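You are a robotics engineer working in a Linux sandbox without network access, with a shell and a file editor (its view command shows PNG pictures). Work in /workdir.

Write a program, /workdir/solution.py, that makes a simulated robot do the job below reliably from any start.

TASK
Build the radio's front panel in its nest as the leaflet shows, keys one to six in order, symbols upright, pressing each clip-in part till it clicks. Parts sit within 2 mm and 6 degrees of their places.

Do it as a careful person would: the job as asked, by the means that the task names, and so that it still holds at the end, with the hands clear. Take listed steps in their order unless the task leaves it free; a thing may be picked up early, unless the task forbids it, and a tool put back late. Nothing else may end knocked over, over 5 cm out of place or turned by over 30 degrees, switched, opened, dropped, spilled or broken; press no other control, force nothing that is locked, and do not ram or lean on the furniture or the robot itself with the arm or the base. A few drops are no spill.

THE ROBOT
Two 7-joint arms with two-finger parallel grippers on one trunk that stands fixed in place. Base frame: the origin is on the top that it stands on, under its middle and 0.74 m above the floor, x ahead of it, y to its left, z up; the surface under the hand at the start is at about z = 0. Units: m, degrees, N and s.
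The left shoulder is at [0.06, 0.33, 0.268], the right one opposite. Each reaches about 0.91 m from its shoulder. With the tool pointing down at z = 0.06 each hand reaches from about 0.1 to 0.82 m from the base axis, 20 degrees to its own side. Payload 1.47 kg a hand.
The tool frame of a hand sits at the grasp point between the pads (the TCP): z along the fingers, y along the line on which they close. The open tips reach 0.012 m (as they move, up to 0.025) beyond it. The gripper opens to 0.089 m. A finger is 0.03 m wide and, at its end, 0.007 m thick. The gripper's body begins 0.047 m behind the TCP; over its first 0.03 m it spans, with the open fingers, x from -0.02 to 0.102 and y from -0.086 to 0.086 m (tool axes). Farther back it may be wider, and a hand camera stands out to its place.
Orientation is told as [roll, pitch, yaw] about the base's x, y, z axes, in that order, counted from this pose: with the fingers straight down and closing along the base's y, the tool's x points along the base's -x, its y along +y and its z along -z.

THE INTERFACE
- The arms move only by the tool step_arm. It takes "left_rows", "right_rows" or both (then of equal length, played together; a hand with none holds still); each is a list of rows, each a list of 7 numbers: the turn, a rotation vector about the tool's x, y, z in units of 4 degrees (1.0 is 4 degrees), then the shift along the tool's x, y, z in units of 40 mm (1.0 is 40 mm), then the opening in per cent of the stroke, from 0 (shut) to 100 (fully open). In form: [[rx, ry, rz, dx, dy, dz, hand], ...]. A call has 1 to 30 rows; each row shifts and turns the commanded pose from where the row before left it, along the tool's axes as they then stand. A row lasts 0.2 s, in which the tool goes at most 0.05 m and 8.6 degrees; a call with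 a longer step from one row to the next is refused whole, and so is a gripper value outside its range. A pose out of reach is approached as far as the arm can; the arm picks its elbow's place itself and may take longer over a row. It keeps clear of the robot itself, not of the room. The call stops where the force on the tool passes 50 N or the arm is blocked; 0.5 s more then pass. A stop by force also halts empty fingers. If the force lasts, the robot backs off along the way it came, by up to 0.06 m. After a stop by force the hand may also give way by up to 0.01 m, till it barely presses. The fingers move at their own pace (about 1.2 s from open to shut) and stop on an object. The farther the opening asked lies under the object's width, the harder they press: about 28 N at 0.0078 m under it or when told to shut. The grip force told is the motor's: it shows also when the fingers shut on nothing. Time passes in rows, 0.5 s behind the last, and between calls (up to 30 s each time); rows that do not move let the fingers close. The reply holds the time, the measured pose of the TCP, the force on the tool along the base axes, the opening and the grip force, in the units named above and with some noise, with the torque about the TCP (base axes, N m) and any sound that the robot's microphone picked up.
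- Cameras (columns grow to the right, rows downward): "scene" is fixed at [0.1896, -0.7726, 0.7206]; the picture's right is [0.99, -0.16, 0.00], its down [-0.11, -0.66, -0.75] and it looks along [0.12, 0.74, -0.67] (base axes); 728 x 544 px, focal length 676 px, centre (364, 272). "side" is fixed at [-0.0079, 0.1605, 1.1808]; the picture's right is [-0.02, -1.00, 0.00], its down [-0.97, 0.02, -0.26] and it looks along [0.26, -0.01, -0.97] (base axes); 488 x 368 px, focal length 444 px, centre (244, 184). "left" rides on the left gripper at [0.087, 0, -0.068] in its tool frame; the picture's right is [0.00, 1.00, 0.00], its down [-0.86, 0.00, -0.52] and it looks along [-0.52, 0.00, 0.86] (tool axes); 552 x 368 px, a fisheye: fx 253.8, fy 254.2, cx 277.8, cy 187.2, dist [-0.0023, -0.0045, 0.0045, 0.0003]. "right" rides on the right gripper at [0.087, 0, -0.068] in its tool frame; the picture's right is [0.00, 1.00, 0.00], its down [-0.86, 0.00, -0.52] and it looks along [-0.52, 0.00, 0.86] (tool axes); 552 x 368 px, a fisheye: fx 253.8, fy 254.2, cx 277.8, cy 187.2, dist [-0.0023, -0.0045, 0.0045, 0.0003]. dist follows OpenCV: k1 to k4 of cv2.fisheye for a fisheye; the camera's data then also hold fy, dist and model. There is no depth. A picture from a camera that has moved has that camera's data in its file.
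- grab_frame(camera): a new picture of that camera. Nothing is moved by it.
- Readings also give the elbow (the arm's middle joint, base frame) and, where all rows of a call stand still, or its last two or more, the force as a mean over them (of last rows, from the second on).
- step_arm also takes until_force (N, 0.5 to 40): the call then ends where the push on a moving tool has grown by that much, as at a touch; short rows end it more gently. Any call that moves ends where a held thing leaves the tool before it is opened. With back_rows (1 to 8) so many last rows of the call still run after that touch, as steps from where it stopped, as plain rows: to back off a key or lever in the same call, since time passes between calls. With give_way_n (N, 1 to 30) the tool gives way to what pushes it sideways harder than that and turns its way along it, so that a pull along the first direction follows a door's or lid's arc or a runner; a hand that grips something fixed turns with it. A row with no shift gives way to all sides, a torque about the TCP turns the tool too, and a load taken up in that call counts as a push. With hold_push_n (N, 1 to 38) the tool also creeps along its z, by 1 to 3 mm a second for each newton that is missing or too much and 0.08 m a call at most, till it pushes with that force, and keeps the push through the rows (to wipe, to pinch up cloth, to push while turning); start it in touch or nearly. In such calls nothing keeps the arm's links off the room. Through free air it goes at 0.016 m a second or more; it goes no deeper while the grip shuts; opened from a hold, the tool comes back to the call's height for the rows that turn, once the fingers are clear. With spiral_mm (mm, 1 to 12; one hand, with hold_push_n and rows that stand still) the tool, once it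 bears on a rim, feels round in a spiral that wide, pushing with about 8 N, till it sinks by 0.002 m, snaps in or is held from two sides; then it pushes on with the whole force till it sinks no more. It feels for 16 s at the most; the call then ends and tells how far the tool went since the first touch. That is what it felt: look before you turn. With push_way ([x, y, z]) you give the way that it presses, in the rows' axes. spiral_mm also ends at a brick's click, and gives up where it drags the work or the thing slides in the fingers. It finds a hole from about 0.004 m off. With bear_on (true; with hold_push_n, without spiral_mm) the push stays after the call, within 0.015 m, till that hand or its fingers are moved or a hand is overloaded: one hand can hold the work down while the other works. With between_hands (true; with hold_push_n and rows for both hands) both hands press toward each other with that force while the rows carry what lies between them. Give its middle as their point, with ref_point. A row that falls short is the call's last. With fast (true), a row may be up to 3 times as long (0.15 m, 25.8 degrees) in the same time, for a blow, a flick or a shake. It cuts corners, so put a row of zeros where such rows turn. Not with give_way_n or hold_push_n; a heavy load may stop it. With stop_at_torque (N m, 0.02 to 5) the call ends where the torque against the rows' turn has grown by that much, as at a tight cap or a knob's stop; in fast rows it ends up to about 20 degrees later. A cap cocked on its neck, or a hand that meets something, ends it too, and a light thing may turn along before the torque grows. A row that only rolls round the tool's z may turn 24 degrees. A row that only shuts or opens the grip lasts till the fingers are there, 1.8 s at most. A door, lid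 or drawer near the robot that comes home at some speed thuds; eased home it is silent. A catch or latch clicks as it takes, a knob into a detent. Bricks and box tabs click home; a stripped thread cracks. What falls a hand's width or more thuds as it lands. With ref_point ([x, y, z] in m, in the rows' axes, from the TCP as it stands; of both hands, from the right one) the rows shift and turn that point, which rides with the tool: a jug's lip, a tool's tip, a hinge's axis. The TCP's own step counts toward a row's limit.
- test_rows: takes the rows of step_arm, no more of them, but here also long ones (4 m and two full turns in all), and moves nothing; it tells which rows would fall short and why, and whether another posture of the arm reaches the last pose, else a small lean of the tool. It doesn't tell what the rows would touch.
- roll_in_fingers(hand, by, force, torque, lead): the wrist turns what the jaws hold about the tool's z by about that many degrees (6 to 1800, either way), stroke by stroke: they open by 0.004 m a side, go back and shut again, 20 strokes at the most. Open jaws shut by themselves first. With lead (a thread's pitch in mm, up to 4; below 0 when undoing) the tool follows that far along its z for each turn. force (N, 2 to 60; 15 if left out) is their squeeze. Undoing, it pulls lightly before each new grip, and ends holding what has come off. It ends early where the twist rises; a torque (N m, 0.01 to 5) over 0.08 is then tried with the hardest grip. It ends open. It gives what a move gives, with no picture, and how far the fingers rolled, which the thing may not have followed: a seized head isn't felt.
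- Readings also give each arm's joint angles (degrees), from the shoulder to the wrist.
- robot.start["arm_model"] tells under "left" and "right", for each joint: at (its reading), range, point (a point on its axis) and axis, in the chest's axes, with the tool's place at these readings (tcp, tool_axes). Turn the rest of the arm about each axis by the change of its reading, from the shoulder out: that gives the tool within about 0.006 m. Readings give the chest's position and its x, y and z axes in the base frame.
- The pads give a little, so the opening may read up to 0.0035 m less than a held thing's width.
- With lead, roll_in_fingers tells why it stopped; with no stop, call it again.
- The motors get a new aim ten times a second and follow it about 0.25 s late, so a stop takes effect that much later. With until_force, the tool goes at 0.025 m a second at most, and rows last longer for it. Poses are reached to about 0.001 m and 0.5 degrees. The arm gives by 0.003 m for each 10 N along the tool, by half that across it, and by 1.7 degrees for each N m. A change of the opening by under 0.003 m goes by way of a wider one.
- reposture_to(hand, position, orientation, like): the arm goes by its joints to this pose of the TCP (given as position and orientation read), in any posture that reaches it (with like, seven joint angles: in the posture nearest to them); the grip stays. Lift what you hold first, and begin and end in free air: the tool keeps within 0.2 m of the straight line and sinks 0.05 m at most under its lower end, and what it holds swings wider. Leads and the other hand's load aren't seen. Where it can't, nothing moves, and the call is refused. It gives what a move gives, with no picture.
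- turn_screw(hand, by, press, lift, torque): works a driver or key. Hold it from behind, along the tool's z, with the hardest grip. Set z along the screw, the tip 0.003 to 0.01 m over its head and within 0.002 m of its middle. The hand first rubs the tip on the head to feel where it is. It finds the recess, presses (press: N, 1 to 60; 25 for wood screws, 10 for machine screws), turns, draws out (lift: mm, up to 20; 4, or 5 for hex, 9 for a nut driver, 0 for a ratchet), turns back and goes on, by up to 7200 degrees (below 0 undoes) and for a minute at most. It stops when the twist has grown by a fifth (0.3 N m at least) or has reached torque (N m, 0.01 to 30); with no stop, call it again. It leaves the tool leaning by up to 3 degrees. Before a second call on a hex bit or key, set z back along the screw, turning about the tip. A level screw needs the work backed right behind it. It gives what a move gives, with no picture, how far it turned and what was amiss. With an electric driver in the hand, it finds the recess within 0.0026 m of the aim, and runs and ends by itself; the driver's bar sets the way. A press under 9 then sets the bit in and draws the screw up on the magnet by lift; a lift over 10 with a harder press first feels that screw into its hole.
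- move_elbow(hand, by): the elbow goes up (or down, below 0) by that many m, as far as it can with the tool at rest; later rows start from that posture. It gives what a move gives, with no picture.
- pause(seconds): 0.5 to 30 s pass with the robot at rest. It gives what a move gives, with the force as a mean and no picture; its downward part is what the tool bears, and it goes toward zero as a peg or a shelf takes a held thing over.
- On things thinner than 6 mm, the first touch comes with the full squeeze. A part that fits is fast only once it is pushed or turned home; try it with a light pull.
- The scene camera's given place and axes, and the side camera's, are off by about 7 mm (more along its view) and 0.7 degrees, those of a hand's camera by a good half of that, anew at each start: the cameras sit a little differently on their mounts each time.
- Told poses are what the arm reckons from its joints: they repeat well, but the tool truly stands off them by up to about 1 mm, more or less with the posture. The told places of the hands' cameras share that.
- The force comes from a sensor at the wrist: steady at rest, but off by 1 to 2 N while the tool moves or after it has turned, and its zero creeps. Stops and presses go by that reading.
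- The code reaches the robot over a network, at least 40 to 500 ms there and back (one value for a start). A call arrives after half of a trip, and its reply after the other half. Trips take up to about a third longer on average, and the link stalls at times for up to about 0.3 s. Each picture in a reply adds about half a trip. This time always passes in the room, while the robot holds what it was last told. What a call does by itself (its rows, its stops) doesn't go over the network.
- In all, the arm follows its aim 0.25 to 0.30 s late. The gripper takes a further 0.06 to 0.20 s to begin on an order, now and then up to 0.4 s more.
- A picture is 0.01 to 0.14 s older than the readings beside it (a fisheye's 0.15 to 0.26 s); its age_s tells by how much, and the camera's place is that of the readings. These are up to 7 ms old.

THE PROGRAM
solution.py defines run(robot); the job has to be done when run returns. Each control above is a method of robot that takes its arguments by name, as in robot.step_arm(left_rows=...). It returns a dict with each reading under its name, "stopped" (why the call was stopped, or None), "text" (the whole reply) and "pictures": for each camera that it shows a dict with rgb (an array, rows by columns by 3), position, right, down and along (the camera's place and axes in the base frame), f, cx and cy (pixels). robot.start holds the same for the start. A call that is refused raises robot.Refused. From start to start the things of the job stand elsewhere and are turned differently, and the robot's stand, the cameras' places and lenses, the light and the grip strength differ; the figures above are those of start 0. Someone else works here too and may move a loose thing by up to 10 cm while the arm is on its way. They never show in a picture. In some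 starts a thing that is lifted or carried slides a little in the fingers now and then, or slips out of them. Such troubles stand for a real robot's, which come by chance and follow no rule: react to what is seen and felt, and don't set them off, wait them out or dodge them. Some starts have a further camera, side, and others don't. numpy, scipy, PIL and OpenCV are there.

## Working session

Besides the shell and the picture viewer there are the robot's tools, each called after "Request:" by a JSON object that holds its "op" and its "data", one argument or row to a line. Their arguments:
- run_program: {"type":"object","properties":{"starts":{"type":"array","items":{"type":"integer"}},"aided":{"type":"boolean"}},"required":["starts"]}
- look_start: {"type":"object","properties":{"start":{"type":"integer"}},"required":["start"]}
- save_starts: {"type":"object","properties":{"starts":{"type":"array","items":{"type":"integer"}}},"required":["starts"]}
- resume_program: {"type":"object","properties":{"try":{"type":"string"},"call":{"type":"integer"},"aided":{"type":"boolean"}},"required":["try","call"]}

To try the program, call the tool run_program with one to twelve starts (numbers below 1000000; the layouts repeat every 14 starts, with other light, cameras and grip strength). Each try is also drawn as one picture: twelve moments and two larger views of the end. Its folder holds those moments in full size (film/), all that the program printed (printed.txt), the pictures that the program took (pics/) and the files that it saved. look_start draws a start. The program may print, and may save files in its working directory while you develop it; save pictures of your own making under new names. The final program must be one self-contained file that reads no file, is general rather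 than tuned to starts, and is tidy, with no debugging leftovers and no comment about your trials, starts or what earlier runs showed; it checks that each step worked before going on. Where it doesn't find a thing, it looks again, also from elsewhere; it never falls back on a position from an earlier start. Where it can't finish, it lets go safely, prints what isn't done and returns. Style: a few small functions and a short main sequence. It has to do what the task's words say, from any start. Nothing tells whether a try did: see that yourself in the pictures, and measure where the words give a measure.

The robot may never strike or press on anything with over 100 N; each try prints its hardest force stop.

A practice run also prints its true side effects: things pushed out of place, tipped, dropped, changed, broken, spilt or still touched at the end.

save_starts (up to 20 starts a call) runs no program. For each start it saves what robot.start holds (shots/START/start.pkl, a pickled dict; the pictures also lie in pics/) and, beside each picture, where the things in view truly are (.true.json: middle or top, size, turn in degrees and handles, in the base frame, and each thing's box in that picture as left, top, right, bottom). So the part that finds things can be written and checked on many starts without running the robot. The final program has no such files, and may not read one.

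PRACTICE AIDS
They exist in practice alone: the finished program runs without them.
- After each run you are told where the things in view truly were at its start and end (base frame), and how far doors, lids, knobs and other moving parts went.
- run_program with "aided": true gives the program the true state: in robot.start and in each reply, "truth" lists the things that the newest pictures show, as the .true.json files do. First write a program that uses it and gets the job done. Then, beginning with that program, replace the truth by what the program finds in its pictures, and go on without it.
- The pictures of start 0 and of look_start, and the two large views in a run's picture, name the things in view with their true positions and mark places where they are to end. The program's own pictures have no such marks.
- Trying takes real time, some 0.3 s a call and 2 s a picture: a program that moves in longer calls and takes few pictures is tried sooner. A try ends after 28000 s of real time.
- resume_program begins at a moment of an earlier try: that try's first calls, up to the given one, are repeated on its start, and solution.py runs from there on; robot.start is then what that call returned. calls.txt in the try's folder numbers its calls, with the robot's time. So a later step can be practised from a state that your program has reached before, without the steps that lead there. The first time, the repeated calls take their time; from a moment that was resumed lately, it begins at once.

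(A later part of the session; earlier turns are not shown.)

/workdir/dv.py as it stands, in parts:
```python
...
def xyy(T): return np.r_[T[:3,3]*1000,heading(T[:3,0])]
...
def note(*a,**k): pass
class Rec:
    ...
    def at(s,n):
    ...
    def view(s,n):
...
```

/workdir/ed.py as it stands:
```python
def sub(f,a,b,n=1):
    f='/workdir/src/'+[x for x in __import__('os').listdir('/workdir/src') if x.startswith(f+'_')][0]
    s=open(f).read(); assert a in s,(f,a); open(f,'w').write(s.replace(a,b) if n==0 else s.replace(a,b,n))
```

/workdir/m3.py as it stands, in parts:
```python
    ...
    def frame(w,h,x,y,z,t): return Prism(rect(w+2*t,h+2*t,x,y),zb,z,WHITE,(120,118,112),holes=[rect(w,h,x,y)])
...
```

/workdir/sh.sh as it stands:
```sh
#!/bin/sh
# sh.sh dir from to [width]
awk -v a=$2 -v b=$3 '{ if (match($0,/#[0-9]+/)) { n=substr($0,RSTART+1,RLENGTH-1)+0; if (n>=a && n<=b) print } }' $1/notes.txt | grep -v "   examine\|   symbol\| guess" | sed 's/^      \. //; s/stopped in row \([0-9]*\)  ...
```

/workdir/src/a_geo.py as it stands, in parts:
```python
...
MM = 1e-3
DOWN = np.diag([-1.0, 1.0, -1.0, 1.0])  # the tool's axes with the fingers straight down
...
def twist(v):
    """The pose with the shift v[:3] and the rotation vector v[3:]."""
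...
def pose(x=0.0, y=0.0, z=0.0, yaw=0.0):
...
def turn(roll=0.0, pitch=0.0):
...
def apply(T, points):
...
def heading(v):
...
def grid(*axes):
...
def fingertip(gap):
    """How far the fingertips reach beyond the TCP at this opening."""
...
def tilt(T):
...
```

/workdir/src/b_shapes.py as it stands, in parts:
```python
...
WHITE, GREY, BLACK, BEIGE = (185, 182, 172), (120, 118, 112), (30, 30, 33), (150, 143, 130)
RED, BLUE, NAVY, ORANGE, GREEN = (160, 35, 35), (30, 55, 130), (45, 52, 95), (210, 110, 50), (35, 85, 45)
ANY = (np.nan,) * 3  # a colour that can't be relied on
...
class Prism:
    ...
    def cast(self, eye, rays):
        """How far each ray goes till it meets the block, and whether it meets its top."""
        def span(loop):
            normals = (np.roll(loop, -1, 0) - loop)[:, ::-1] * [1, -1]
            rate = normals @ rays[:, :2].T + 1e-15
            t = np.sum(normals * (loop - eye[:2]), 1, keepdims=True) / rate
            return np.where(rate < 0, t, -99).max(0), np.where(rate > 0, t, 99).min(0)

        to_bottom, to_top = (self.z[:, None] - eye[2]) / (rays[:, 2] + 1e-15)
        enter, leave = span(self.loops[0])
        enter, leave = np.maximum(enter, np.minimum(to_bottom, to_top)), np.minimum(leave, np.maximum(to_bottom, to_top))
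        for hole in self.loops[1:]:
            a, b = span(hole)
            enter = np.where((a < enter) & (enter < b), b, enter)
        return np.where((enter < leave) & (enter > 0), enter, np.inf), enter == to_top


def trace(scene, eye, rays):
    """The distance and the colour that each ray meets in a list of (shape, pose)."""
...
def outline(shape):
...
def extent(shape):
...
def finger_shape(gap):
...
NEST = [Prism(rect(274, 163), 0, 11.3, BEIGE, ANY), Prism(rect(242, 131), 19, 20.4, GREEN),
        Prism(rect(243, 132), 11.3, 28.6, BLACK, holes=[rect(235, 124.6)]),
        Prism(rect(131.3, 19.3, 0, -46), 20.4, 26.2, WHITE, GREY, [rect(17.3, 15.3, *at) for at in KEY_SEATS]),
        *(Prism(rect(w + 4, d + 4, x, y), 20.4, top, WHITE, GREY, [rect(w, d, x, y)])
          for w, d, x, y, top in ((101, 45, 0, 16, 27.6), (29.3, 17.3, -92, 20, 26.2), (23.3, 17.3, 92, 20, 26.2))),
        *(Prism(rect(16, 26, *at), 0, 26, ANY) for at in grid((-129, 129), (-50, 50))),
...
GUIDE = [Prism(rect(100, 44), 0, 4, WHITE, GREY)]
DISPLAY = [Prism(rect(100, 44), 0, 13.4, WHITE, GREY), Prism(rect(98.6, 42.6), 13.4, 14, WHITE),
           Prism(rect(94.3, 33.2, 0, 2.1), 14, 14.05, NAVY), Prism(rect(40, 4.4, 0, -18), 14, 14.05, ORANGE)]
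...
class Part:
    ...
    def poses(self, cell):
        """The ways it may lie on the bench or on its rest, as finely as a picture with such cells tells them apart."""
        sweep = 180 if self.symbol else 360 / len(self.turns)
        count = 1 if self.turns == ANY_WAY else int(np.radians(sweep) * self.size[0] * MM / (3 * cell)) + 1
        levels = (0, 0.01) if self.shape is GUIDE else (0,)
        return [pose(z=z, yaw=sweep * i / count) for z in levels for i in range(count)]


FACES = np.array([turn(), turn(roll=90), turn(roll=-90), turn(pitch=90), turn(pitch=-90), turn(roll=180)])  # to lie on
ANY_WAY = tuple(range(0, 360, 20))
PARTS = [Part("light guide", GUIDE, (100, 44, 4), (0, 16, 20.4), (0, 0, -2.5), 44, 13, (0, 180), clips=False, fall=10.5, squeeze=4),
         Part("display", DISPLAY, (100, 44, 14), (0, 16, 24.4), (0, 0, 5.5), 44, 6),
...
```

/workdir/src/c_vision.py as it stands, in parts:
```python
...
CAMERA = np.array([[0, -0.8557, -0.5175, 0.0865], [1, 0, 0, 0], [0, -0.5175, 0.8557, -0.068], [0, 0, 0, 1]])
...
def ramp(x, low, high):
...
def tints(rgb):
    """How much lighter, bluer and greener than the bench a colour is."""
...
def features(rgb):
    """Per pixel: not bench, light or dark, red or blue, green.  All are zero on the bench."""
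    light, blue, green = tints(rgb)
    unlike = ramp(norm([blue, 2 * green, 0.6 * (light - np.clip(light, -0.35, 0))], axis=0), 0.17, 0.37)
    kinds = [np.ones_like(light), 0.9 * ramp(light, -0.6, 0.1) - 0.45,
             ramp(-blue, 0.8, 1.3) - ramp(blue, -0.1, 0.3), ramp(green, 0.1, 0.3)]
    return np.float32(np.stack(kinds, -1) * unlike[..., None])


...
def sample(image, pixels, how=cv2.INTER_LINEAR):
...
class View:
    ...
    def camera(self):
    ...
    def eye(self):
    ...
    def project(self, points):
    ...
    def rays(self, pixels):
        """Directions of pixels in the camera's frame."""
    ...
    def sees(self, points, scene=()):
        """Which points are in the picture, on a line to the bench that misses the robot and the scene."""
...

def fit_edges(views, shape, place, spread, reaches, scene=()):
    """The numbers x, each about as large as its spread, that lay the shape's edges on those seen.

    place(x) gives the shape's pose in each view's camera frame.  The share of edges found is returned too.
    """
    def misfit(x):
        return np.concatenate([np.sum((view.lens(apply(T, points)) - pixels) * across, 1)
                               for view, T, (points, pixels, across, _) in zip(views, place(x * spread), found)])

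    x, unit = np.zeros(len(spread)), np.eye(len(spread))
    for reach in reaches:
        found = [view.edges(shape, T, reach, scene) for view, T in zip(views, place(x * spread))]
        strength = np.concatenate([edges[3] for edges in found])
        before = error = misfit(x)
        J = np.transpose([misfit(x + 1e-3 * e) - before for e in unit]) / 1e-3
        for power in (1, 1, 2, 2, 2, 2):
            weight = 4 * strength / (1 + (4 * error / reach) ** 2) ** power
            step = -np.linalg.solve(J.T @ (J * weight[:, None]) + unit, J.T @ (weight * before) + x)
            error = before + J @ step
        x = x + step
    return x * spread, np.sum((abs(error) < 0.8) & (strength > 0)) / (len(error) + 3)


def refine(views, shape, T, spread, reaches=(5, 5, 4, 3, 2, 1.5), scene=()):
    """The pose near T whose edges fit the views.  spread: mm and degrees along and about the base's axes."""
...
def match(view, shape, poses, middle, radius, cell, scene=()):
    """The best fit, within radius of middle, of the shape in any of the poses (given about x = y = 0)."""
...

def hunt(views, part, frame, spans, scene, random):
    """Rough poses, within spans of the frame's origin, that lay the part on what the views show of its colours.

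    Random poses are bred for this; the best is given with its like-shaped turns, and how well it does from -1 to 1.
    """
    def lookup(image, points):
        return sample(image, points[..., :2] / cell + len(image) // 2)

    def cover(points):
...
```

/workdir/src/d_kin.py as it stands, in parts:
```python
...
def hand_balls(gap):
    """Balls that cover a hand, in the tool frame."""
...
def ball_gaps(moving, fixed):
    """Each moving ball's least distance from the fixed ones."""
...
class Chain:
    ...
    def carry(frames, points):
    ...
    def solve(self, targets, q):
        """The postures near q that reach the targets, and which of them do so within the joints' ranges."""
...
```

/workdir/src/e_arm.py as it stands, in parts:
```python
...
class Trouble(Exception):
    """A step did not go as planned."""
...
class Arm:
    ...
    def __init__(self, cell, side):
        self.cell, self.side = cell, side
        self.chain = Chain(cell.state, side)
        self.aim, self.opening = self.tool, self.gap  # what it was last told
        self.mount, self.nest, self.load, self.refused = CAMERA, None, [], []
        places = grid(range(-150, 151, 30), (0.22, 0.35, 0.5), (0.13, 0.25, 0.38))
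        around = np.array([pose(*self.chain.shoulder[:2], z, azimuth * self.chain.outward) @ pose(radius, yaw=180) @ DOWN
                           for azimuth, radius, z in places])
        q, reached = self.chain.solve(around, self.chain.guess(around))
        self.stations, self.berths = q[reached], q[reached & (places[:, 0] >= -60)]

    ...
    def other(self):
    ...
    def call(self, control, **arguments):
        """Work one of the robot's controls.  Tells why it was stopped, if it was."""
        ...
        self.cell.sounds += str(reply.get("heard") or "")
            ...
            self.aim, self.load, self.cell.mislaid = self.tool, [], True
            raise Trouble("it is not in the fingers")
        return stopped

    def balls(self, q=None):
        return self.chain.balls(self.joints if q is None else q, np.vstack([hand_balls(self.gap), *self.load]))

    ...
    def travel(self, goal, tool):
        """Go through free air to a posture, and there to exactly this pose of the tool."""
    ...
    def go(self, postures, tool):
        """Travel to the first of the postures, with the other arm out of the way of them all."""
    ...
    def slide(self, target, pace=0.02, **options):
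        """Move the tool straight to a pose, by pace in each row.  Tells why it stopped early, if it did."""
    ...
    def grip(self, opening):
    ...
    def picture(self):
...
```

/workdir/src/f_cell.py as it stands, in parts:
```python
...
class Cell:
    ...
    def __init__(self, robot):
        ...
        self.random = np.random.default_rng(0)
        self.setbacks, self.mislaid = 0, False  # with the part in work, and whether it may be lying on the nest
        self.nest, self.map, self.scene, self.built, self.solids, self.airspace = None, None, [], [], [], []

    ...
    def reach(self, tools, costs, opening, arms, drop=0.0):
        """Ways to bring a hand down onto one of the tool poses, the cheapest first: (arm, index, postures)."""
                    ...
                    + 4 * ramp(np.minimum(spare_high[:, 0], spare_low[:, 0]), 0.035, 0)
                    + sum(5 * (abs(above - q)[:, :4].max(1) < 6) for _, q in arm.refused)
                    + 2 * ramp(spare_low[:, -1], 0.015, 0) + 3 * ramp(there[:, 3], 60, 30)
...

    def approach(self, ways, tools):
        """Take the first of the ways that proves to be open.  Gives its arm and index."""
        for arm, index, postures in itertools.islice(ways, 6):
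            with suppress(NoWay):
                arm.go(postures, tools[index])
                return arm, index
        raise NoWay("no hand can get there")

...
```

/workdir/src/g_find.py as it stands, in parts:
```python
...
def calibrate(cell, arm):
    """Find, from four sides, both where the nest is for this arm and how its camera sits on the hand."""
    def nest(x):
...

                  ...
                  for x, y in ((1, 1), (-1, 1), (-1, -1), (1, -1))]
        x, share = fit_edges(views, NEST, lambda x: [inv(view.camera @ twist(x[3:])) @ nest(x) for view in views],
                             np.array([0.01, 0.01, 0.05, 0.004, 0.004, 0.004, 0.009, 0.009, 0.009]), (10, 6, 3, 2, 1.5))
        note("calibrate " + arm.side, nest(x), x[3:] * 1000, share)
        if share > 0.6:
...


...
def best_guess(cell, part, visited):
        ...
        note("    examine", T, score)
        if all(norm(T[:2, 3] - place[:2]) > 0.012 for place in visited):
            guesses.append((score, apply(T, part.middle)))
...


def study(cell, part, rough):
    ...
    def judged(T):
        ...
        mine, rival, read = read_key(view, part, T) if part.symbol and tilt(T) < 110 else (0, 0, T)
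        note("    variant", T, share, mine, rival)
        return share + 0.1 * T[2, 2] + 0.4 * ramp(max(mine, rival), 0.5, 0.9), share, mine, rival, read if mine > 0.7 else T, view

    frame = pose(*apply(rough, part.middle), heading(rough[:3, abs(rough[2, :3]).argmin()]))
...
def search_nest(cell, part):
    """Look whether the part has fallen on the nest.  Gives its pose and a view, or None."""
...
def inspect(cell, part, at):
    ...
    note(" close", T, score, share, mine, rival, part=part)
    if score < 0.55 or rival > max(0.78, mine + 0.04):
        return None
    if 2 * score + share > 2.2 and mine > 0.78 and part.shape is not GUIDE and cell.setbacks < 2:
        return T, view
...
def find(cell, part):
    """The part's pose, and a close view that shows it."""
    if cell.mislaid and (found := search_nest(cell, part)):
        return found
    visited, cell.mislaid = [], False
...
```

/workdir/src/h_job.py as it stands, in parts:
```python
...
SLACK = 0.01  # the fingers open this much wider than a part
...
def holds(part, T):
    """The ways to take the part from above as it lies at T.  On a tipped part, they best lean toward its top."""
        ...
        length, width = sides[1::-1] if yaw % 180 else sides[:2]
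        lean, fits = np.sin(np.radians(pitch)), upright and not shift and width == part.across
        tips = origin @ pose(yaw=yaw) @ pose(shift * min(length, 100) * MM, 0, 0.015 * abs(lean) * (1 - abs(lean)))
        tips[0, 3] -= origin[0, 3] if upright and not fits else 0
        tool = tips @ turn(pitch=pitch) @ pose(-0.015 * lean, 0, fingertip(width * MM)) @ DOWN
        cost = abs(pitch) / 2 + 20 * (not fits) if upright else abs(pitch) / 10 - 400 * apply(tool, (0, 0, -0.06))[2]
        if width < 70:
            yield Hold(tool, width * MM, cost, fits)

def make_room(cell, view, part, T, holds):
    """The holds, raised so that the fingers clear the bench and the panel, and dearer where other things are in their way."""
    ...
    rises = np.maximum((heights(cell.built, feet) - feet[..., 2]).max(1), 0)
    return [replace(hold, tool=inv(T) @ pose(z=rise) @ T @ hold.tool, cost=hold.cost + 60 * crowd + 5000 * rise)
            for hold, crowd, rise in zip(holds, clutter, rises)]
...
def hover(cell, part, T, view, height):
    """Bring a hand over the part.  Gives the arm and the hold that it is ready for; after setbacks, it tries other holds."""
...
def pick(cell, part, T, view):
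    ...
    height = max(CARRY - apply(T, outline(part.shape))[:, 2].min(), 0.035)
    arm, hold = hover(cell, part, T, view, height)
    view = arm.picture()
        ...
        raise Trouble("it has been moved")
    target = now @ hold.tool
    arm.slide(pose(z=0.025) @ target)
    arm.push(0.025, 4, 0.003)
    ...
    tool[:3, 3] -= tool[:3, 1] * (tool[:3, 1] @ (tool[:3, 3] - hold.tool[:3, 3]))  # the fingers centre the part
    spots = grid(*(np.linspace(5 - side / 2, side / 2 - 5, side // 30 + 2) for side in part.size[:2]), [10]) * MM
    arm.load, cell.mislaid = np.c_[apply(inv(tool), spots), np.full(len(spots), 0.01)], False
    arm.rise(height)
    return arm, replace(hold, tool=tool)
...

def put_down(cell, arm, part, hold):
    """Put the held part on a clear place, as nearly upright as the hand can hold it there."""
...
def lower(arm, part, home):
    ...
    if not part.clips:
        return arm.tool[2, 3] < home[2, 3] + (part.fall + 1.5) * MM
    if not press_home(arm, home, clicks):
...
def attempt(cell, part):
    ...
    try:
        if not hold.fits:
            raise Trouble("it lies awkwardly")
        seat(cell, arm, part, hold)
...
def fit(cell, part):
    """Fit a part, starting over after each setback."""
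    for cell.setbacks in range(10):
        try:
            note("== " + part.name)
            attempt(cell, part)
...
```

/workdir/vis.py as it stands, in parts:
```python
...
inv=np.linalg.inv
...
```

```bash
cd /workdir && ./sh.sh runs/022_start141 266 272 330; ./sh.sh runs/022_start141 395 396 300; echo; grep -h -B3 -A2 "left the tool" runs/015_start1/notes.txt runs/016_start14/notes.txt | cut -c1-170; echo; awk '/#221 /' runs/022_start150/notes.txt | cut -c1-120;  python3 - <<'E'
from dv import *
ims=[]
def crop(v,at,h=110):
    u=v.project(np.array(at)).astype(int); im=np.pad(np.uint8(np.clip(v.rgb,0,255))[...,::-1],((300,),(300,),(0,)))
    return im[u[1]+300-h:u[1]+300+h,u[0]+300-h:u[0]+300+h]
R=Rec('022_start150')
for n in (88,209,212,215,218,221): ims.append(crop(R.view(n),(.44,-.02,.007)))
R=Rec('022_start146'); at=np.array([.331,-.471,.01])
V=[v for v in (R.view(n) for n in R.pics if n<280) if v.sees(at[None])[0]]; V.sort(key=lambda v:-(v.eye-at)[2]**3/norm(v.eye-at)**4)
for v in V[:6]: ims.append(crop(v,at)); print(v.eye-at)
cv2.imwrite('v/a.png',np.vstack([np.hstack(ims[:6]),np.hstack(ims[6:])]))
E
```

```text
#266 488.9 step r [ 373.6 -222.2   63.9] [-0.1, -0.3, 135.1] F[0.1, -0.3, -0.1] g16.0/20.5  
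#267 492.6 step r [ 373.8 -221.8   54.9] [-0.1, -0.3, 135.1] F[-0.5, 0.0, 1.3] g16.0/20.2 UF15 
493s #267  down [0.09 0.73 0.7 ]  TRUE [ 375. -223.   31.] -45.0 0
#268 494.8 step r [ 373.9 -222.1   54. ] [-0.2, -0.3, 135.1] F[-0.2, 0.0, 0.0] g16.0/20.3 UF7 
495s #268  more <-0.2 -0.4 0.2 | 0.2 -0.2 0.0> 15 snapsnapsnap
#269 497.6 step r [ 373.6 -221.9   53.7] [-0.2, -0.3, 135.1] F[-0.1, 0.0, 0.2] g16.0/19.9 UF10 
498s #269  more <-0.5 -0.4 0.5 | 0.2 -0.2 0.0> 21 snapsnapsnap
#270 501.3 step r [ 373.6 -222.1   51.7] [0.1, -0.1, 135.1] F[-2.5, 0.2, 3.4] g16.0/20.2 stopped in row 15 (right hand): the force on the tool passed its limit at 50 N (the readings are from after th snap
501s #270  more <-0.4 -0.2 2.5 | -0.1 -0.0 0.0> 28 snapsnapsnap
#271 503.5 step r [ 373.6 -222.1   51.7] [0.1, 0.0, 135.1] F[0.2, 0.0, 0.2] g19.2/0.1  
#272 505.1 step r [ 374.1 -222.4   99.3] [0.0, 0.0, 135.1] F[0.1, 0.1, 0.0] g19.2/0.0  
505s #272  done   TRUE [ 374. -223.   30.] -45.0 0
505s #272 == bezel 
#395 894.2 step l [ 189.4 -331.5   56.1] [-4.0, -0.1, -53.3] F[0.1, -0.3, -0.7] g19.5/0.1  
#396 896.9 step l [ 189.5 -331.7   41.3] [-4.0, -0.1, -53.3] F[0.1, -0.1, 0.1] g19.5/0.0  

      . #143 355.8 step l [ 425.7 -123.5   33.5] [-0.2, 0.0, 103.5] F[0.2, -0.1, 0.3] g23.5/0.0  
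      . #144 357.3 step l [ 426.  -122.7   33.6] [-0.2, 0.0, 103.5] F[0.2, -0.2, 0.1] g14.1/27.9  
      . #145 359.2 step l [ 426.1 -123.3  105.6] [-0.1, 0.0, 103.5] F[0.0, -0.1, -0.7] g11.2/0.9  
      . #146 360.4 repo l [ 426.4 -123.3  105.4] [-0.2, 0.0, 103.5] F[0.0, -0.1, 0.1] g3.3/0.1 stopped (left hand): the held thing left the tool; the commanded pose is no
      . #147 362.8 repo l [ 240.1 -181.8  105.2] [-0.3, 0.0, 135.4] F[0.3, 0.0, 0.2] g3.3/0.1  
364s #149 == key 2 
--
      . #72 162.2 step r [ 389.7 -191.9   53.9] [0.1, -0.1, -107.9] F[-0.1, -0.5, -0.2] g54.0/0.1  
      . #73 163.4 step r [ 389.9 -191.8   34.9] [0.1, -0.1, -107.9] F[-0.1, -0.3, 0.1] g54.0/0.1  
      . #74 165.6 step r [ 389.9 -191.7   35.4] [0.3, -0.2, -107.9] F[-0.5, -0.3, 2.5] g43.5/7.8  
      . #75 167.1 step r [ 390.2 -191.8   48.6] [0.3, 0.0, -107.9] F[0.9, 0.4, 0.6] g39.2/0.1 stopped in row 3 (right hand): the held thing left the tool; the commanded p
      . #76 168.8 step r [ 437.4 -207.9   48.2] [0.1, -0.1, -128.0] F[0.1, -0.4, 0.0] g39.2/0.0  
      . #77 170.6 step r [ 388.8 -192.6   94.2] [0.1, -0.2, -108.1] F[0.2, -0.2, 0.0] g39.2/0.0  

553s #221     variant <453.4 -22.2 15.4 | -178.5 -0.1 -111.0> 0.510 0 0
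553s #221     variant <446.7 -19.9 6.5 | -88.3 0.3 -110.8> 0.302 0 0
553s #221     variant <458.8 -24.2 8.9 | 86.8 -0.9 -111.4> 0.177 0 0
553s #221     variant <453.8 -22.5 -0.5 | -0.0 0.2 -110.9> 0.451 0 0
553s #221     variant <453.4 -22.2 15.4 | 178.5 0.1 69.0> 0.510 0 0
553s #221     variant <457.5 -24.6 10.5 | -87.8 -0.8 69.4> 0.311 0 0
553s #221     variant <446.3 -21.1 5.9 | 87.7 0.4 68.9> 0.256 0 0
553s #221     variant <453.8 -22.4 -0.4 | -0.0 -0.0 69.0> 0.455 0 0
553s #221  study <453.8 -22.4 6.6 | -0.0 -0.0 69.0> 0.936 0.455 0 0  TRUE [453. -23.   7.] -111.0 180
[-0.05 -0.01  0.36]
[-0.14  0.2   0.33]
[0.28 0.17 0.33]
[-0.16  0.25  0.24]
[-0.16  0.25  0.24]
[ 0.35 -0.01  0.26]
```

View /workdir/v/a.png

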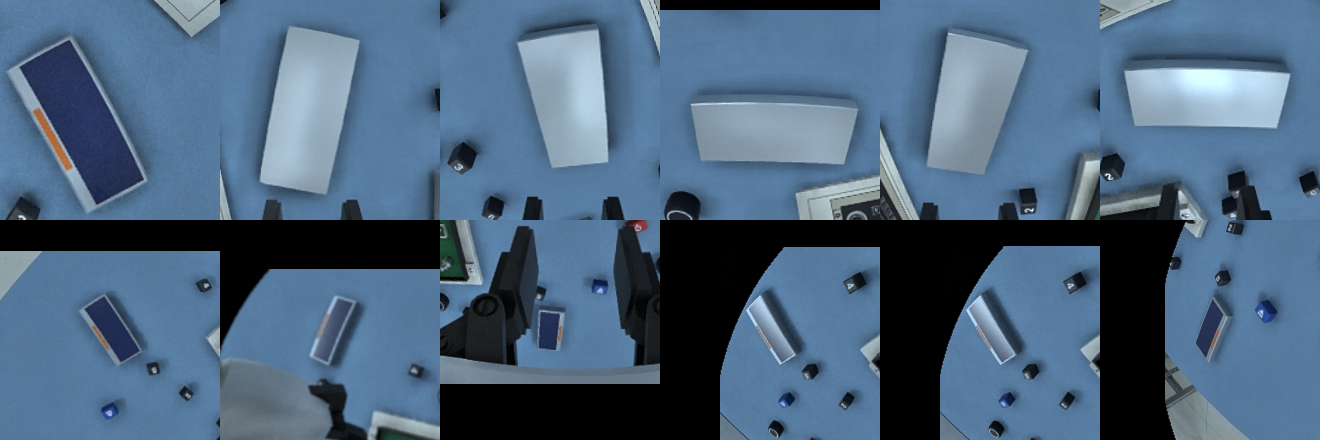

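```bash
cd /workdir && cat > t11.py <<'E'
from dv import *
for d in sorted(glob.glob('runs/022_*')+glob.glob('runs/019_*')):
    try: R=Rec(d)
    except Exception as e: continue
    out={}
    for n in R.pics[2:14]:
        v=R.view(n)
        for t in v.truth or []:
            for word,off in (('display',(0,3,7)),('bezel',(-70,50,-3)),('eject',(7,0,9))):
                if word in t['name']:
                    p=apply(pose(*t['centre'],t['yaw']),np.array([off])*MM)
                    if v.sees(p)[0]: out.setdefault(word,[]).append(np.ravel(tints(sample(cv2.blur(v.rgb,(3,3)),v.project(p)[None]))))
    print(d[-8:],*[f'{k} {np.median(x,0)}' for k,x in sorted(out.items())])
E
python3 t11.py; grep -h " more " runs/022_*/notes.txt | awk '{print $11}' | sort | uniq -c; grep -c "pop$" runs/022_*/notes.txt | tr '\n' ' '; grep -h " spiral" runs/022_start14*/notes.txt | cut -c1-120; for s in runs/022_*; do awk '/==/{name=$4$5} /  held /{print name, $4,$5,$10,$11}' $s/notes.txt; done | sort | awk '{a[$1]=a[$1] " | " $2 " " $3 " " substr($5,1,4)} END{for(k in a) print k a[k]}' | sort | tr -d '<>'
```

```text
9_start0 bezel [-1.22 -0.3  -0.08] display [-0.51  0.04 -0.14] eject [-0.1   0.2  -0.12]
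9_start1 bezel [-1.17 -0.27 -0.07] display [-0.61  0.07 -0.14] eject [-0.07  0.08 -0.05]
9_start3 bezel [-1.23 -0.29 -0.08] display [-0.56  0.07 -0.14] eject [-0.08  0.16 -0.11]
9_start4 bezel [-1.15 -0.3  -0.08] display [-0.61  0.06 -0.14] eject [-0.11  0.2  -0.09]
9_start8 bezel [-1.21 -0.29 -0.08] display [-0.57  0.08 -0.14] eject [-0.25  0.29 -0.12]
9_start9 bezel [-1.48 -0.32 -0.09] display [-0.51 -0.03 -0.12] eject [-0.01  0.09 -0.09]
start141 bezel [-1.07 -0.26 -0.06] display [-0.62  0.07 -0.15] eject [-0.26  0.39 -0.13]
start142 bezel [-1.24 -0.29 -0.08] display [-0.63  0.07 -0.14] eject [-0.02  0.1  -0.09]
start143 bezel [-1.02 -0.27 -0.05] display [-0.49  0.03 -0.13] eject [ 0.02  0.01 -0.  ]
start145 bezel [-1.19 -0.29 -0.06] display [-0.58  0.07 -0.14] eject [ 0.02 -0.02 -0.07]
start146 bezel [-1.12 -0.3  -0.07] display [-0.28 -0.12 -0.09] eject [-0.23  0.43 -0.11]
start147 bezel [-1.27 -0.27 -0.07] display [-0.47  0.03 -0.13] eject [-0.08  0.18 -0.11]
start149 bezel [-1.17 -0.3  -0.07] display [-0.6   0.05 -0.13] eject [-0.02  0.08 -0.09]
start150 bezel [-1.38 -0.31 -0.09] display [-0.56  0.05 -0.13] eject [ 0.09  0.01 -0.08]
     57 15
     15 21
     11 28
runs/022_start141/notes.txt:0 runs/022_start142/notes.txt:1 runs/022_start143/notes.txt:0 runs/022_start145/notes.txt:0 runs/022_start146/notes.txt:0 runs/022_start147/notes.txt:0 runs/022_start149/notes.txt:0 runs/022_start150/notes.txt:0 694s #377  spiral [-0.24  0.19 -2.6 ]  TRUE [340. 170.  40.] 90.0 0
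bezel | -0.1 0.1 0.80 | -0.3 -0.6 0.51 | -0.5 -0.1 0.62 | -0.5 -0.4 0.48 | 0.0 -0.1 0.55 | 0.2 -0.1 0.59
display | -0.3 0.2 0.82 | -0.3 0.3 0.78 | -0.3 0.4 0.80 | -0.5 0.4 0.80 | 0.2 0.3 0.47 | 0.2 0.4 0.82 | 0.5 -0.2 0.48 | 0.6 -0.2 0.35 | 0.7 0.3 0.72 | 1.0 0.2 0.36
ejectkey | -0.6 -0.0 0.41 | -0.6 0.0 0.43 | -0.7 0.0 0.56 | 0.0 0.1 0.42 | 0.2 -0.0 0.76 | 1.1 -0.0 0.79
key1 | -1.1 0.0 0.78 | 0.0 0.0 0.45 | 0.1 -0.2 0.81 | 0.4 -0.0 0.13 | 0.4 0.1 0.76 | 1.0 0.2 0.88
key2 | -0.1 -0.2 0.66 | -0.6 0.0 0.40 | -0.7 -0.0 0.20 | -0.8 0.0 0.40 | 0.5 0.0 0.82 | 0.9 0.3 0.80
key3 | -0.5 0.0 0.76 | -0.7 -0.0 0.66 | 0.2 -0.2 0.68 | 0.3 0.1 0.60 | 0.5 -0.0 0.70 | 0.7 0.0 0.54
key4 | -0.3 -0.1 0.65 | -1.3 -0.0 0.28 | 0.1 -0.1 0.56 | 0.2 0.3 0.64 | 0.3 0.3 0.48 | 0.6 -0.1 0.56
key5 | -0.4 -0.0 0.55 | -0.8 -0.0 0.62 | 0.0 -0.0 0.55 | 0.4 0.1 0.56 | 0.5 0.0 0.60 | 0.8 -0.1 0.47
key6 | -0.6 0.0 0.42 | -1.0 -0.0 0.57 | 0.3 0.0 0.42 | 0.3 0.2 0.84 | 0.8 0.1 0.70 | 1.1 0.5 0.76
leftknob | -0.5 -0.5 0.69 | -0.6 0.0 0.78 | 0.0 0.5 0.59 | 0.1 -0.1 0.70 | 0.2 -0.2 0.68
leftring | -1.0 0.4 0.65 | -2.1 -0.2 0.74 | 0.2 -1.1 0.65 | 0.4 1.4 0.87 | 0.7 0.8 0.95 | 1.5 0.2 0.77
lightguide | -0.2 -0.1 0.74 | -0.7 -0.0 0.78 | 0.1 -0.1 0.64 | 0.1 -0.1 0.97 | 0.3 0.1 0.85 | 0.4 0.1 0.72 | 0.6 -0.1 0.65
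powerkey | -0.1 0.1 0.51 | -0.3 -0.2 0.68 | -0.3 0.2 0.71 | 0.3 -0.1 0.55 | 1.1 0.1 0.60 | 1.3 -0.1 0.69
rightknob | -0.1 -0.3 0.73 | -0.6 0.2 0.67 | 0.2 0.5 0.64 | 0.5 -0.3 0.66 | 0.8 -0.2 0.69
rightring | -1.0 -1.0 0.60 | -2.3 0.1 0.56 | 0.1 -0.9 0.72 | 0.8 -1.2 0.95 | 1.3 -0.6 0.85
slottrim | -0.6 -0.3 0.79 | -1.4 -0.2 0.74 | 0.0 -0.4 0.48 | 0.5 -0.1 0.95 | 0.6 -0.2 0.85
```

```bash
cd /workdir && n=$(grep "pop$" runs/022_start142/notes.txt | sed 's/.* #\([0-9]*\) .*/\1/'); ./sh.sh runs/022_start142 $((n-5)) $((n+24)) 150 | grep -v "repo\|g0.0/[0-9.]*  $"; f=$(grep -l "#377  spiral" runs/022_*/notes.txt); echo $f; ./sh.sh $(dirname $f) 371 378 250
```

```text
344s #180  held <0.2 0.3 -0.0 | 0.0 -0.0 -0.0> 0.640 exp <242.4 158.5 81.6 | 0.1 0.1 -89.6>  TRUE [242. 159.  82.] -90.0 0
#181 346.8 step r [240.7 152.5  67.2] [0.1, 0.2, -89.7] F[-0.2, -0.1, -0.1] g14.0/24.9  
#182 347.8 step r [240.9 152.9  63.8] [0.0, 0.2, -89.7] F[-0.3, -0.1, 0.0] g14.0/24.5  
#183 351.7 step r [241.3 153.1  55.5] [0.0, 0.2, -89.7] F[-0.2, -0.4, 1.2] g14.0/24.6 UF16 
352s #183  down [0.16 0.17 1.  ]  TRUE [241. 159.  31.] -90.0 0
#184 354.1 step r [241.3 152.6  54.1] [0.0, 0.2, -89.7] F[-0.1, -0.5, -0.2] g14.0/25.4 UF8 snap
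354s #184  more <-0.3 0.2 0.4 | -0.1 0.1 -0.3> 15 snapsnapsnap
#185 355.4 step r [241.3 153.4  54.8] [-0.1, 0.1, -90.2] F[0.1, 0.1, 0.3] g18.0/0.0  pop
#186 357.0 step r [241.2 152.6 100.1] [0.0, 0.2, -90.2] F[0.0, -0.1, 0.1] g18.0/0.0  
357s #186  done   TRUE [241. 159.  31.] -90.0 0
#190 366.9 step r [241.1 159.6  64.8] [0.0, 0.1, -0.3] F[0.2, -0.2, 0.9] g0.0/22.3 UF18 
367s #190  feel key 4 0.001  TRUE [241. 159.  31.] -90.0 0
#191 369.8 step r [241.  159.7  63.5] [0.0, 0.1, -0.3] F[-0.3, 0.1, -0.2] g0.0/22.2 UF11 snap
370s #191  more <-0.7 0.4 0.1 | 180.0 -0.1 -90.0> 15 psnappopsnap
371s #192 == key 5 
377s #196  close <348.7 -94.7 0.0 | 0.0 0.0 -93.5> 0.804 0.958 0.946 0.890  TRUE [348. -95.  10.] -93.0 0
#198 382.1 step r [ 348.3 -100.4  106.6] [-0.1, -0.1, -93.4] F[-0.4, 0.2, -0.6] g24.0/0.0  
383s #200  hover <348.7 -94.9 9.5 | 0.0 0.0 -93.3> 0.958 right <6.0 -0.0 34.0 | 0.0 0.0 -0.0> 0.000 True  TRUE [348. -95.  10.] -93.0 0
#201 385.2 step r [ 348.3 -100.6   59.2] [-0.1, -0.1, -93.4] F[-0.5, 0.0, -0.1] g24.0/0.0  
#202 387.8 step r [ 348.5 -100.    33.8] [-0.1, -0.1, -93.4] F[0.1, 0.1, 0.1] g24.0/0.0  
#203 389.4 step r [ 348.3 -100.2   33.7] [-0.1, -0.1, -93.4] F[-0.2, 0.0, -0.2] g14.0/25.4  
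#204 391.4 step r [ 348.2 -100.6  105.6] [-0.1, -0.1, -93.4] F[-0.5, 0.0, 0.0] g14.0/25.4  
395s #207  held <0.4 0.1 -0.0 | 0.0 0.0 0.0> 0.565 exp <241.0 136.2 81.5 | 0.1 -0.0 -90.0>  TRUE [241. 136.  82.] -90.0 0
#208 397.2 step r [241.4 130.9  67.2] [0.0, -0.1, -90.1] F[-0.2, 0.0, -0.1] g14.0/24.8  
#209 398.3 step r [241.5 130.8  63.1] [0.0, -0.1, -90.1] F[-0.1, 0.1, 0.2] g14.0/25.4  
runs/022_start145/notes.txt
#371 679.2 step l [340.1 170.   77.3] [-0.1, -0.1, -89.7] F[-0.1, -0.1, -0.3] g9.9/23.1  
#372 680.0 step l [339.8 170.3  73.2] [-0.2, -0.1, -89.7] F[-0.1, -0.2, -0.2] g9.9/23.1  
#373 682.9 step l [340.1 171.3  66.9] [-0.2, -0.5, -89.7] F[-0.5, 0.7, 0.4] g9.9/22.7 UF11 
683s #373  down [0.26 0.89 1.4 ]  TRUE [340. 169.  42.] 90.0 1
#374 685.0 step l [340.  171.2  66.5] [0.0, -0.3, -89.8] F[-0.8, 1.1, 1.1] g9.9/22.9 UF7 i 
685s #374  more <0.8 0.2 -1.0 | -0.1 -0.1 0.2> 15 snapsnapsnap
#375 687.6 step l [340.1 171.3  66.4] [0.0, -0.2, -89.8] F[-1.2, 1.1, 1.9] g9.9/23.5 UF10 
688s #375  more <0.9 0.3 -0.9 | -0.1 0.0 0.2> 21 snapsnapsnap
#376 691.3 step l [339.8 170.4  63. ] [-0.1, -0.3, -89.8] F[-1.4, 0.6, 1.8] g9.9/23.6 UF15 
691s #376  more <-0.0 -0.0 2.5 | 0.0 -0.1 0.2> 28 snapsnapsnap
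#377 694.4 step l [339.6 170.6  62.9] [0.1, -0.1, -89.8] F[-0.3, 0.1, 0.2] g9.9/23.1 stopped in row 10 (left hand): it sank and bears again, or is held from two sides; the commanded pose is now t snap
694s #377  spiral [-0.24  0.19 -2.6 ]  TRUE [340. 170.  40.] 90.0 0
#378 696.1 step l [339.6 170.5  62.9] [0.1, -0.1, -89.8] F[0.1, 0.0, 0.0] g13.3/0.0  
```

```bash
cd /workdir && python3 - <<'E'
from ed import sub
# calibration
sub('c','''def fit_edges(views, shape, place, spread, reaches, scene=()):''','''def fit_edges(views, shape, place, spread, reaches, scene=(), start=0):''')
sub('c','''    x, unit = np.zeros(len(spread)), np.eye(len(spread))''','''    x, unit = start / (spread + 1e-12), np.eye(len(spread))''')
sub('g','''        x, share = fit_edges(views, NEST, lambda x: [inv(view.camera @ twist(x[3:])) @ nest(x) for view in views],
                             np.array([0.01, 0.01, 0.05, 0.004, 0.004, 0.004, 0.009, 0.009, 0.009]), (10, 6, 3, 2, 1.5))
''','''        seen = np.array([match(view, NEST, [pose(yaw=heading(cell.nest[:3, 0]))], cell.nest[:3, 3], 0.03, 0.003)[0][:3, 3] for view in views])
        shift = np.mean([(seen.mean(0) - at) @ view.camera[:3, :3] for at, view in zip(seen, views)], 0)
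        x, share = fit_edges(views, NEST, lambda x: [inv(view.camera @ twist(x[3:])) @ nest(x) for view in views],
                             np.array([0.02, 0.02, 0.05, 0.004, 0.004, 0.004, 0.009, 0.009, 0.009]), (8, 6, 5, 4, 3, 2, 1.5),
                             start=np.r_[apply(inv(cell.nest), seen.mean(0)), shift, 0, 0, 0])
''')
# features
sub('c','ramp(blue, -0.1, 0.3), ramp','ramp(blue - 2 * green, 0, 0.3), ramp')
sub('b','(45, 52, 95)','(45, 58, 95)')
sub('b','''and whether it meets its top."""''','''and whether it meets its top or underside."""''')
sub('b','''        to_bottom, to_top = (self.z[:, None] - eye[2]) / (rays[:, 2] + 1e-15)
        enter, leave = span(self.loops[0])
        enter, leave = np.maximum(enter, np.minimum(to_bottom, to_top)), np.minimum(leave, np.maximum(to_bottom, to_top))
''','''        levels = (self.z[:, None] - eye[2]) / (rays[:, 2] + 1e-15)
        enter, leave = span(self.loops[0])
        enter, leave = np.maximum(enter, levels.min(0)), np.minimum(leave, levels.max(0))
''')
sub('b','enter == to_top','enter == levels.min(0)')
sub('b','''        levels = (0, 0.01) if self.shape is GUIDE else (0,)
        return [pose(z=z, yaw=sweep * i / count) for z in levels for i in range(count)]''','''        rests = [pose()] + [pose(z=0.01)] * (self.shape is GUIDE) + [pose(z=0.014) @ FACES[-1]] * (self.shape is DISPLAY)
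        return [pose(yaw=sweep * i / count) @ rest for rest in rests for i in range(count)]''')
sub('b','range(0, 360, 20))\nPARTS','range(0, 360, 18))\nPARTS')
# loss
sub('e','''            raise Trouble("it is not in the fingers")''','''            self.grip(self.opening + 0.015)
            raise Trouble("it is not in the fingers")''')
sub('e','''        self.mount, self.nest, self.load, self.refused = CAMERA, None, [], []
''','''        self.mount, self.nest, self.load = CAMERA, None, []
        self.refused, self.barred = [], []  # hops that the robot would not make, and postures that it did not get to
''')
sub('f','''sum(5 * (abs(above - q)[:, :4].max(1) < 6) for _, q in arm.refused)''','''sum(8 * (abs(above - q)[:, :4].max(1) < 15) for q in arm.barred)
                    + 25 * ramp(ball_gaps(high, arm.chain.column[-1] + (0, 0, 0.08, 0)).min(1), 0.14, 0) * 0''')
sub('f','''
                    + 25 * ramp(ball_gaps(high, arm.chain.column[-1] + (0, 0, 0.08, 0)).min(1), 0.14, 0) * 0''','''
                    + 30 * ramp(ball_gaps(high, arm.other.chain.column[-1]).min(1), 0.13, 0.05)''')
sub('f','''        for arm, index, postures in itertools.islice(ways, 6):
            with suppress(NoWay):
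                arm.go(postures, tools[index])
                return arm, index
''','''        tried = []
        fresh = (way for way in ways if all(abs(way[2][0] - q).max() > 15 for q in tried))
        for arm, index, postures in itertools.islice(fresh, 8):
            with suppress(NoWay):
                arm.go(postures, tools[index])
                return arm, index
            tried.append(postures[0])
            arm.barred.append(postures[0])
''')
# judge
sub('c','''def hunt(''','''def mismatch(view, shape, T):
    """How far the colours seen on the shape are from its own."""
    points = apply(T, outline(shape)[::3] * [[[0.3]], [[0.6]], [[0.9]]])
    depth, colour = trace([(shape, T)], view.eye, (points - view.eye).reshape(-1, 3))
    errors = norm(sample(view.features, view.project(points)).reshape(-1, 4) - features(colour), axis=1)
    return np.mean(np.nan_to_num(errors, nan=0.3) * (depth < np.inf) * view.sees(points).ravel())


def hunt(''')
sub('g','''        note("    variant", T, share, mine, rival)
        return share + 0.1 * T[2, 2] + 0.4 * ramp(max(mine, rival), 0.5, 0.9), share, mine, rival, read if mine > 0.7 else T, view
''','''        looks = 0.4 * ramp(max(mine, rival), 0.5, 0.9) - np.mean([mismatch(view, part.shape, T) for view in views])
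        note("    variant", T, share, mine, rival, looks)
        return share + looks + 0.05 * T[2, 2], share, mine, rival, read if mine > 0.7 else T, view
''')
sub('g','''mine > 0.78 and part.shape is not GUIDE and cell.setbacks < 2:''','''mine > 0.78 and part.shape is not GUIDE and tilt(T) < 1 and not cell.fallen:''')
sub('g','''    if score < 0.55 or rival > max(0.78, mine + 0.04):''','''    if score < (0.55 if cell.fallen else 0.7) or rival > max(0.78, mine + 0.04):''')
sub('g','''    if cell.mislaid and (found := search_nest(cell, part)):
''','''    cell.fallen |= cell.mislaid
    if cell.mislaid and (found := search_nest(cell, part)):
''')
sub('g','''> 0.012 for place in visited)''','''> 0.008 + 0.4 * extent(part.shape) for place in visited)''')
sub('f','''        self.setbacks, self.mislaid = 0, False  # with the part in work, and whether it may be lying on the nest''','''        # Of the part in work: failed attempts, whether it may be lying on the nest, and whether it may have tumbled.
        self.setbacks, self.mislaid, self.fallen = 0, False, False''')
sub('h','''    for cell.setbacks in range(10):
        try:
''','''    for cell.setbacks in range(12):
        cell.fallen = cell.setbacks >= (1 if cell.fallen else 3)
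        try:
''')
# holds
sub('h','''        lean, fits = np.sin(np.radians(pitch)), upright and not shift and width == part.across
        tips = origin @ pose(yaw=yaw) @ pose(shift * min(length, 100) * MM, 0, 0.015 * abs(lean) * (1 - abs(lean)))
        tips[0, 3] -= origin[0, 3] if upright and not fits else 0
        tool = tips @ turn(pitch=pitch) @ pose(-0.015 * lean, 0, fingertip(width * MM)) @ DOWN
        cost = abs(pitch) / 2 + 20 * (not fits) if upright else abs(pitch) / 10 - 400 * apply(tool, (0, 0, -0.06))[2]
''','''        fits = upright and width == part.across and not (shift and part.clips)
        corner = np.sign(pitch) * part.size[2] * (0.8 - abs(pitch) / 75) * MM  # where the fingers' lower corner goes
        tips = origin @ pose(yaw=yaw) @ pose(shift * min(length, 100) * MM + corner)
        tips[0, 3] -= origin[0, 3] if upright and not fits else 0
        tool = tips @ turn(pitch=pitch) @ pose(-0.015 * np.sign(pitch), 0, fingertip(width * MM)) @ DOWN
        lean = abs(pitch) / part.size[2]
        cost = 10 * lean + 20 * (not fits) + 10 * abs(shift) if upright else 2 * lean - 400 * max(apply(tool, (0, 0, -0.06))[2], 0)
''')
sub('h','hold.cost + 60 * crowd + 5000 * rise','hold.cost + 25 * ramp(crowd, 0.03, 0.15) + 40 * crowd + 5000 * rise')
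sub('h','''def make_room(''','''def levelled(part, T):
    """The pose to grasp a part in that leans sideways on the bench: level, and as low as its lower edge."""
    if tilt(T) > 25 or apply(T, outline(part.shape))[:, 2].min() > 0.003:
        return T
    tips = pose(*np.multiply(part.tips, MM))
    return pose(z=-abs(T[2, 1]) * part.across / 2 * MM) @ T @ tips @ turn(roll=-np.degrees(T[2, 1])) @ inv(tips)


def make_room(''')
sub('h','''    arm, hold = hover(cell, part, T, view, height)''','''    level = levelled(part, T)
    arm, hold = hover(cell, part, level, view, height)''')
sub('h','''    target = now @ hold.tool
''','''    now = now @ inv(T) @ level
    target = now @ hold.tool
''')
sub('h','(part.fall + 1.5) * MM','max(part.fall + 1.5, 4) * MM')
sub('h','''def put_down(''','''def hand_over(cell, giver, part, hold):
    """Let the other hand take a tipped part by its top, if it has room to.  Gives the arm that then has it, and its hold."""
    def room(choice):
        a, b = hand_balls(choice.width + SLACK / 2), hand_balls(hold.width)
        return ball_gaps(np.c_[apply(inv(hold.tool) @ choice.tool, a[:, :3]), a[:, 3]], b).min()

    taker, back = giver.other, pose(z=-0.07)
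    new = max(holds(part, np.eye(4)), key=lambda choice: min(room(choice), 0.02) - 1e-4 * choice.cost * (1 + tilt(choice.tool @ DOWN)))
    note(" room", room(new), new.tool @ DOWN)
    if room(new) < 0.005:
        return giver, hold
    poses = np.array([twist([*cell.random.uniform((0.25, -0.15, 0.16), (0.45, 0.15, 0.3)), *spin])
                      for spin in Rotation.random(1500, cell.random).as_rotvec()])
    poses = poses[np.maximum((poses @ hold.tool)[:, 2, 2], (poses @ new.tool)[:, 2, 2]) < 0.25]
    takes = {i: q for _, i, q in cell.reach(poses @ new.tool @ back, 0, new.width, [taker])[::-1]}
    ways = ((arm, i, q) for arm, i, q in cell.reach(poses @ hold.tool, 0, hold.width, [giver])
            if i in takes and ball_gaps(taker.balls(takes[i]), giver.balls(q)).min() > 0.03
            and taker.chain.solve(poses[[i]] @ new.tool, takes[i][0])[1][0])
    _, index = cell.approach(ways, poses @ hold.tool)
    taker.grip(new.width + SLACK)
    taker.travel(takes[index][0], poses[index] @ new.tool @ back)
    T, share = refine([giver.picture(), taker.picture()], part.shape, poses[index], (1, 1, 1, 1, 1, 1), scene=[(finger_shape(giver.gap), giver.tool)])
    note(" handover", poses[index], inv(poses[index]) @ T, share, part=part)
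    taker.slide(poses[index] @ new.tool, 0.005, until_force=4)
    note(" taker", inv(poses[index] @ new.tool) @ taker.tool)
    if norm((inv(poses[index] @ new.tool) @ taker.tool)[:3, 3]) > 0.002:
        taker.slide(taker.aim @ back)
        return giver, hold
    taker.grip(max(new.width - part.squeeze * MM, 0))
    giver.load = []
    giver.grip(hold.width + SLACK)
    giver.slide(giver.aim @ back)
    taker.carry(part, new.tool)
    return taker, new


def put_down(''')
sub('h','''    spots = grid(*(np.linspace(5 - side / 2, side / 2 - 5, side // 30 + 2) for side in part.size[:2]), [10]) * MM
    arm.load, cell.mislaid = np.c_[apply(inv(tool), spots), np.full(len(spots), 0.01)], False
''','''    arm.carry(part, tool)
''')
sub('e','''    def balls(self, q=None):''','''    def carry(self, part, tool):
        """Reckon from now on with this part in the hand.  tool: its pose in the part's frame."""
        spots = grid(*(np.linspace(5 - side / 2, side / 2 - 5, side // 30 + 2) for side in part.size[:2]), [10]) * MM
        self.load, self.cell.mislaid = np.c_[apply(inv(tool), spots), np.full(len(spots), 0.01)], False

    def balls(self, q=None):''')
sub('h','''        if not hold.fits:
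''','''        if tilt(T) > 60:
            arm, hold = hand_over(cell, arm, part, hold)
        if not hold.fits:
''')
E
cat > t12.py <<'E'
from dv import *
import dv
for d in sorted(glob.glob('runs/022_*')):
    R=Rec(d); c=R.cell; V=[R.view(n) for n in R.pics[:10]]
    for v in V: v.mount=CAMERA
    n0=c.nest if '143' in d else c.nest@pose(.009,-.009,0,2)
    for a,vs in zip(c.arms,(V[2:6],V[6:10])):
        old=a.mount; a.mount=CAMERA; c.nest=n0; it=iter(vs*2); c.look=lambda *a: next(it); t=time.time()
        dv.note=lambda tag,T,x,s,**k: print(d[-3:],tag,xyy(T),x,round(s,2),end=' ')
        calibrate(c,a); print(np.abs(inv(old)@a.mount-np.eye(4)).max().round(4),round(time.time()-t,1))
E
python3 t12.py
```

```text
141 calibrate left [ 295.06 -171.77    0.    -44.74] [-1.21  3.1  -1.51  7.38  1.98 -4.6 ] 0.85 0.0001 2.0
141 calibrate right [ 294.92 -171.87    0.    -45.07] [ 2.87 -2.61  3.5   3.07 -2.12 -1.95] 0.85 0.0001 2.3
142 calibrate left [286.68 169.73   0.   -90.34] [-1.26 -2.32 -5.85 -0.61 -0.78  0.13] 0.84 0.0 2.0
142 calibrate right [287.11 170.05   0.   -89.88] [ 1.3   2.48 -2.95  0.28 -7.49  0.72] 0.85 0.0001 2.0
143 calibrate left [287.08 169.82   0.   -90.18] [ 4.17 -2.62 -7.9   0.6  -4.14  5.89] 0.87 0.0079 2.0
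143 calibrate right [286.83 169.8    0.   -90.23] [ 4.1  -2.35 -7.91  0.84 -4.44  6.51] 0.87 0.0079 1.9
145 calibrate left [286.84 170.15   0.   -89.8 ] [  1.66   2.31   1.09   6.04 -13.11  -0.14] 0.87 0.0 2.0
145 calibrate right [287.92 170.17   0.   -89.77] [ 1.85  2.19 -0.41  2.    7.23 -9.82] 0.77 0.0001 1.8
146 calibrate left [ 294.29 -171.04    0.    -45.3 ] [ 1.36 -2.6   2.26  1.65  2.26  5.39] 0.76 0.0002 2.0
146 calibrate right [ 295.05 -171.84    0.    -45.19] [ 1.14  3.49 -0.62 -4.4  -3.95  4.21] 0.88 0.0 1.9
147 calibrate left [287.09 169.08   0.   -90.23] [ 1.26  0.33 11.91 -4.51 -0.08  6.55] 0.86 0.0 1.7
147 calibrate right [286.65 169.97   0.   -89.67] [  3.93   0.91  -6.28  -2.76   4.18 -11.42] 0.85 0.0 1.8
149 calibrate left [286.93 169.91   0.   -90.27] [-0.47  0.09 -4.81  6.14  2.65  6.69] 0.85 0.0001 2.0
149 calibrate right [287.36 169.17   0.   -89.86] [ 0.71 -1.76 -2.66 -3.1   5.28 -7.  ] 0.87 0.0 2.0
150 calibrate left [287.49 170.42   0.   -89.88] [-2.74  1.14 -6.23 -4.35 -1.23 -6.5 ] 0.83 0.0 2.0
150 calibrate right [287.26 168.95   0.   -90.11] [-2.21 -2.52  0.47  0.35 -0.43  2.89] 0.88 0.0 2.1
```

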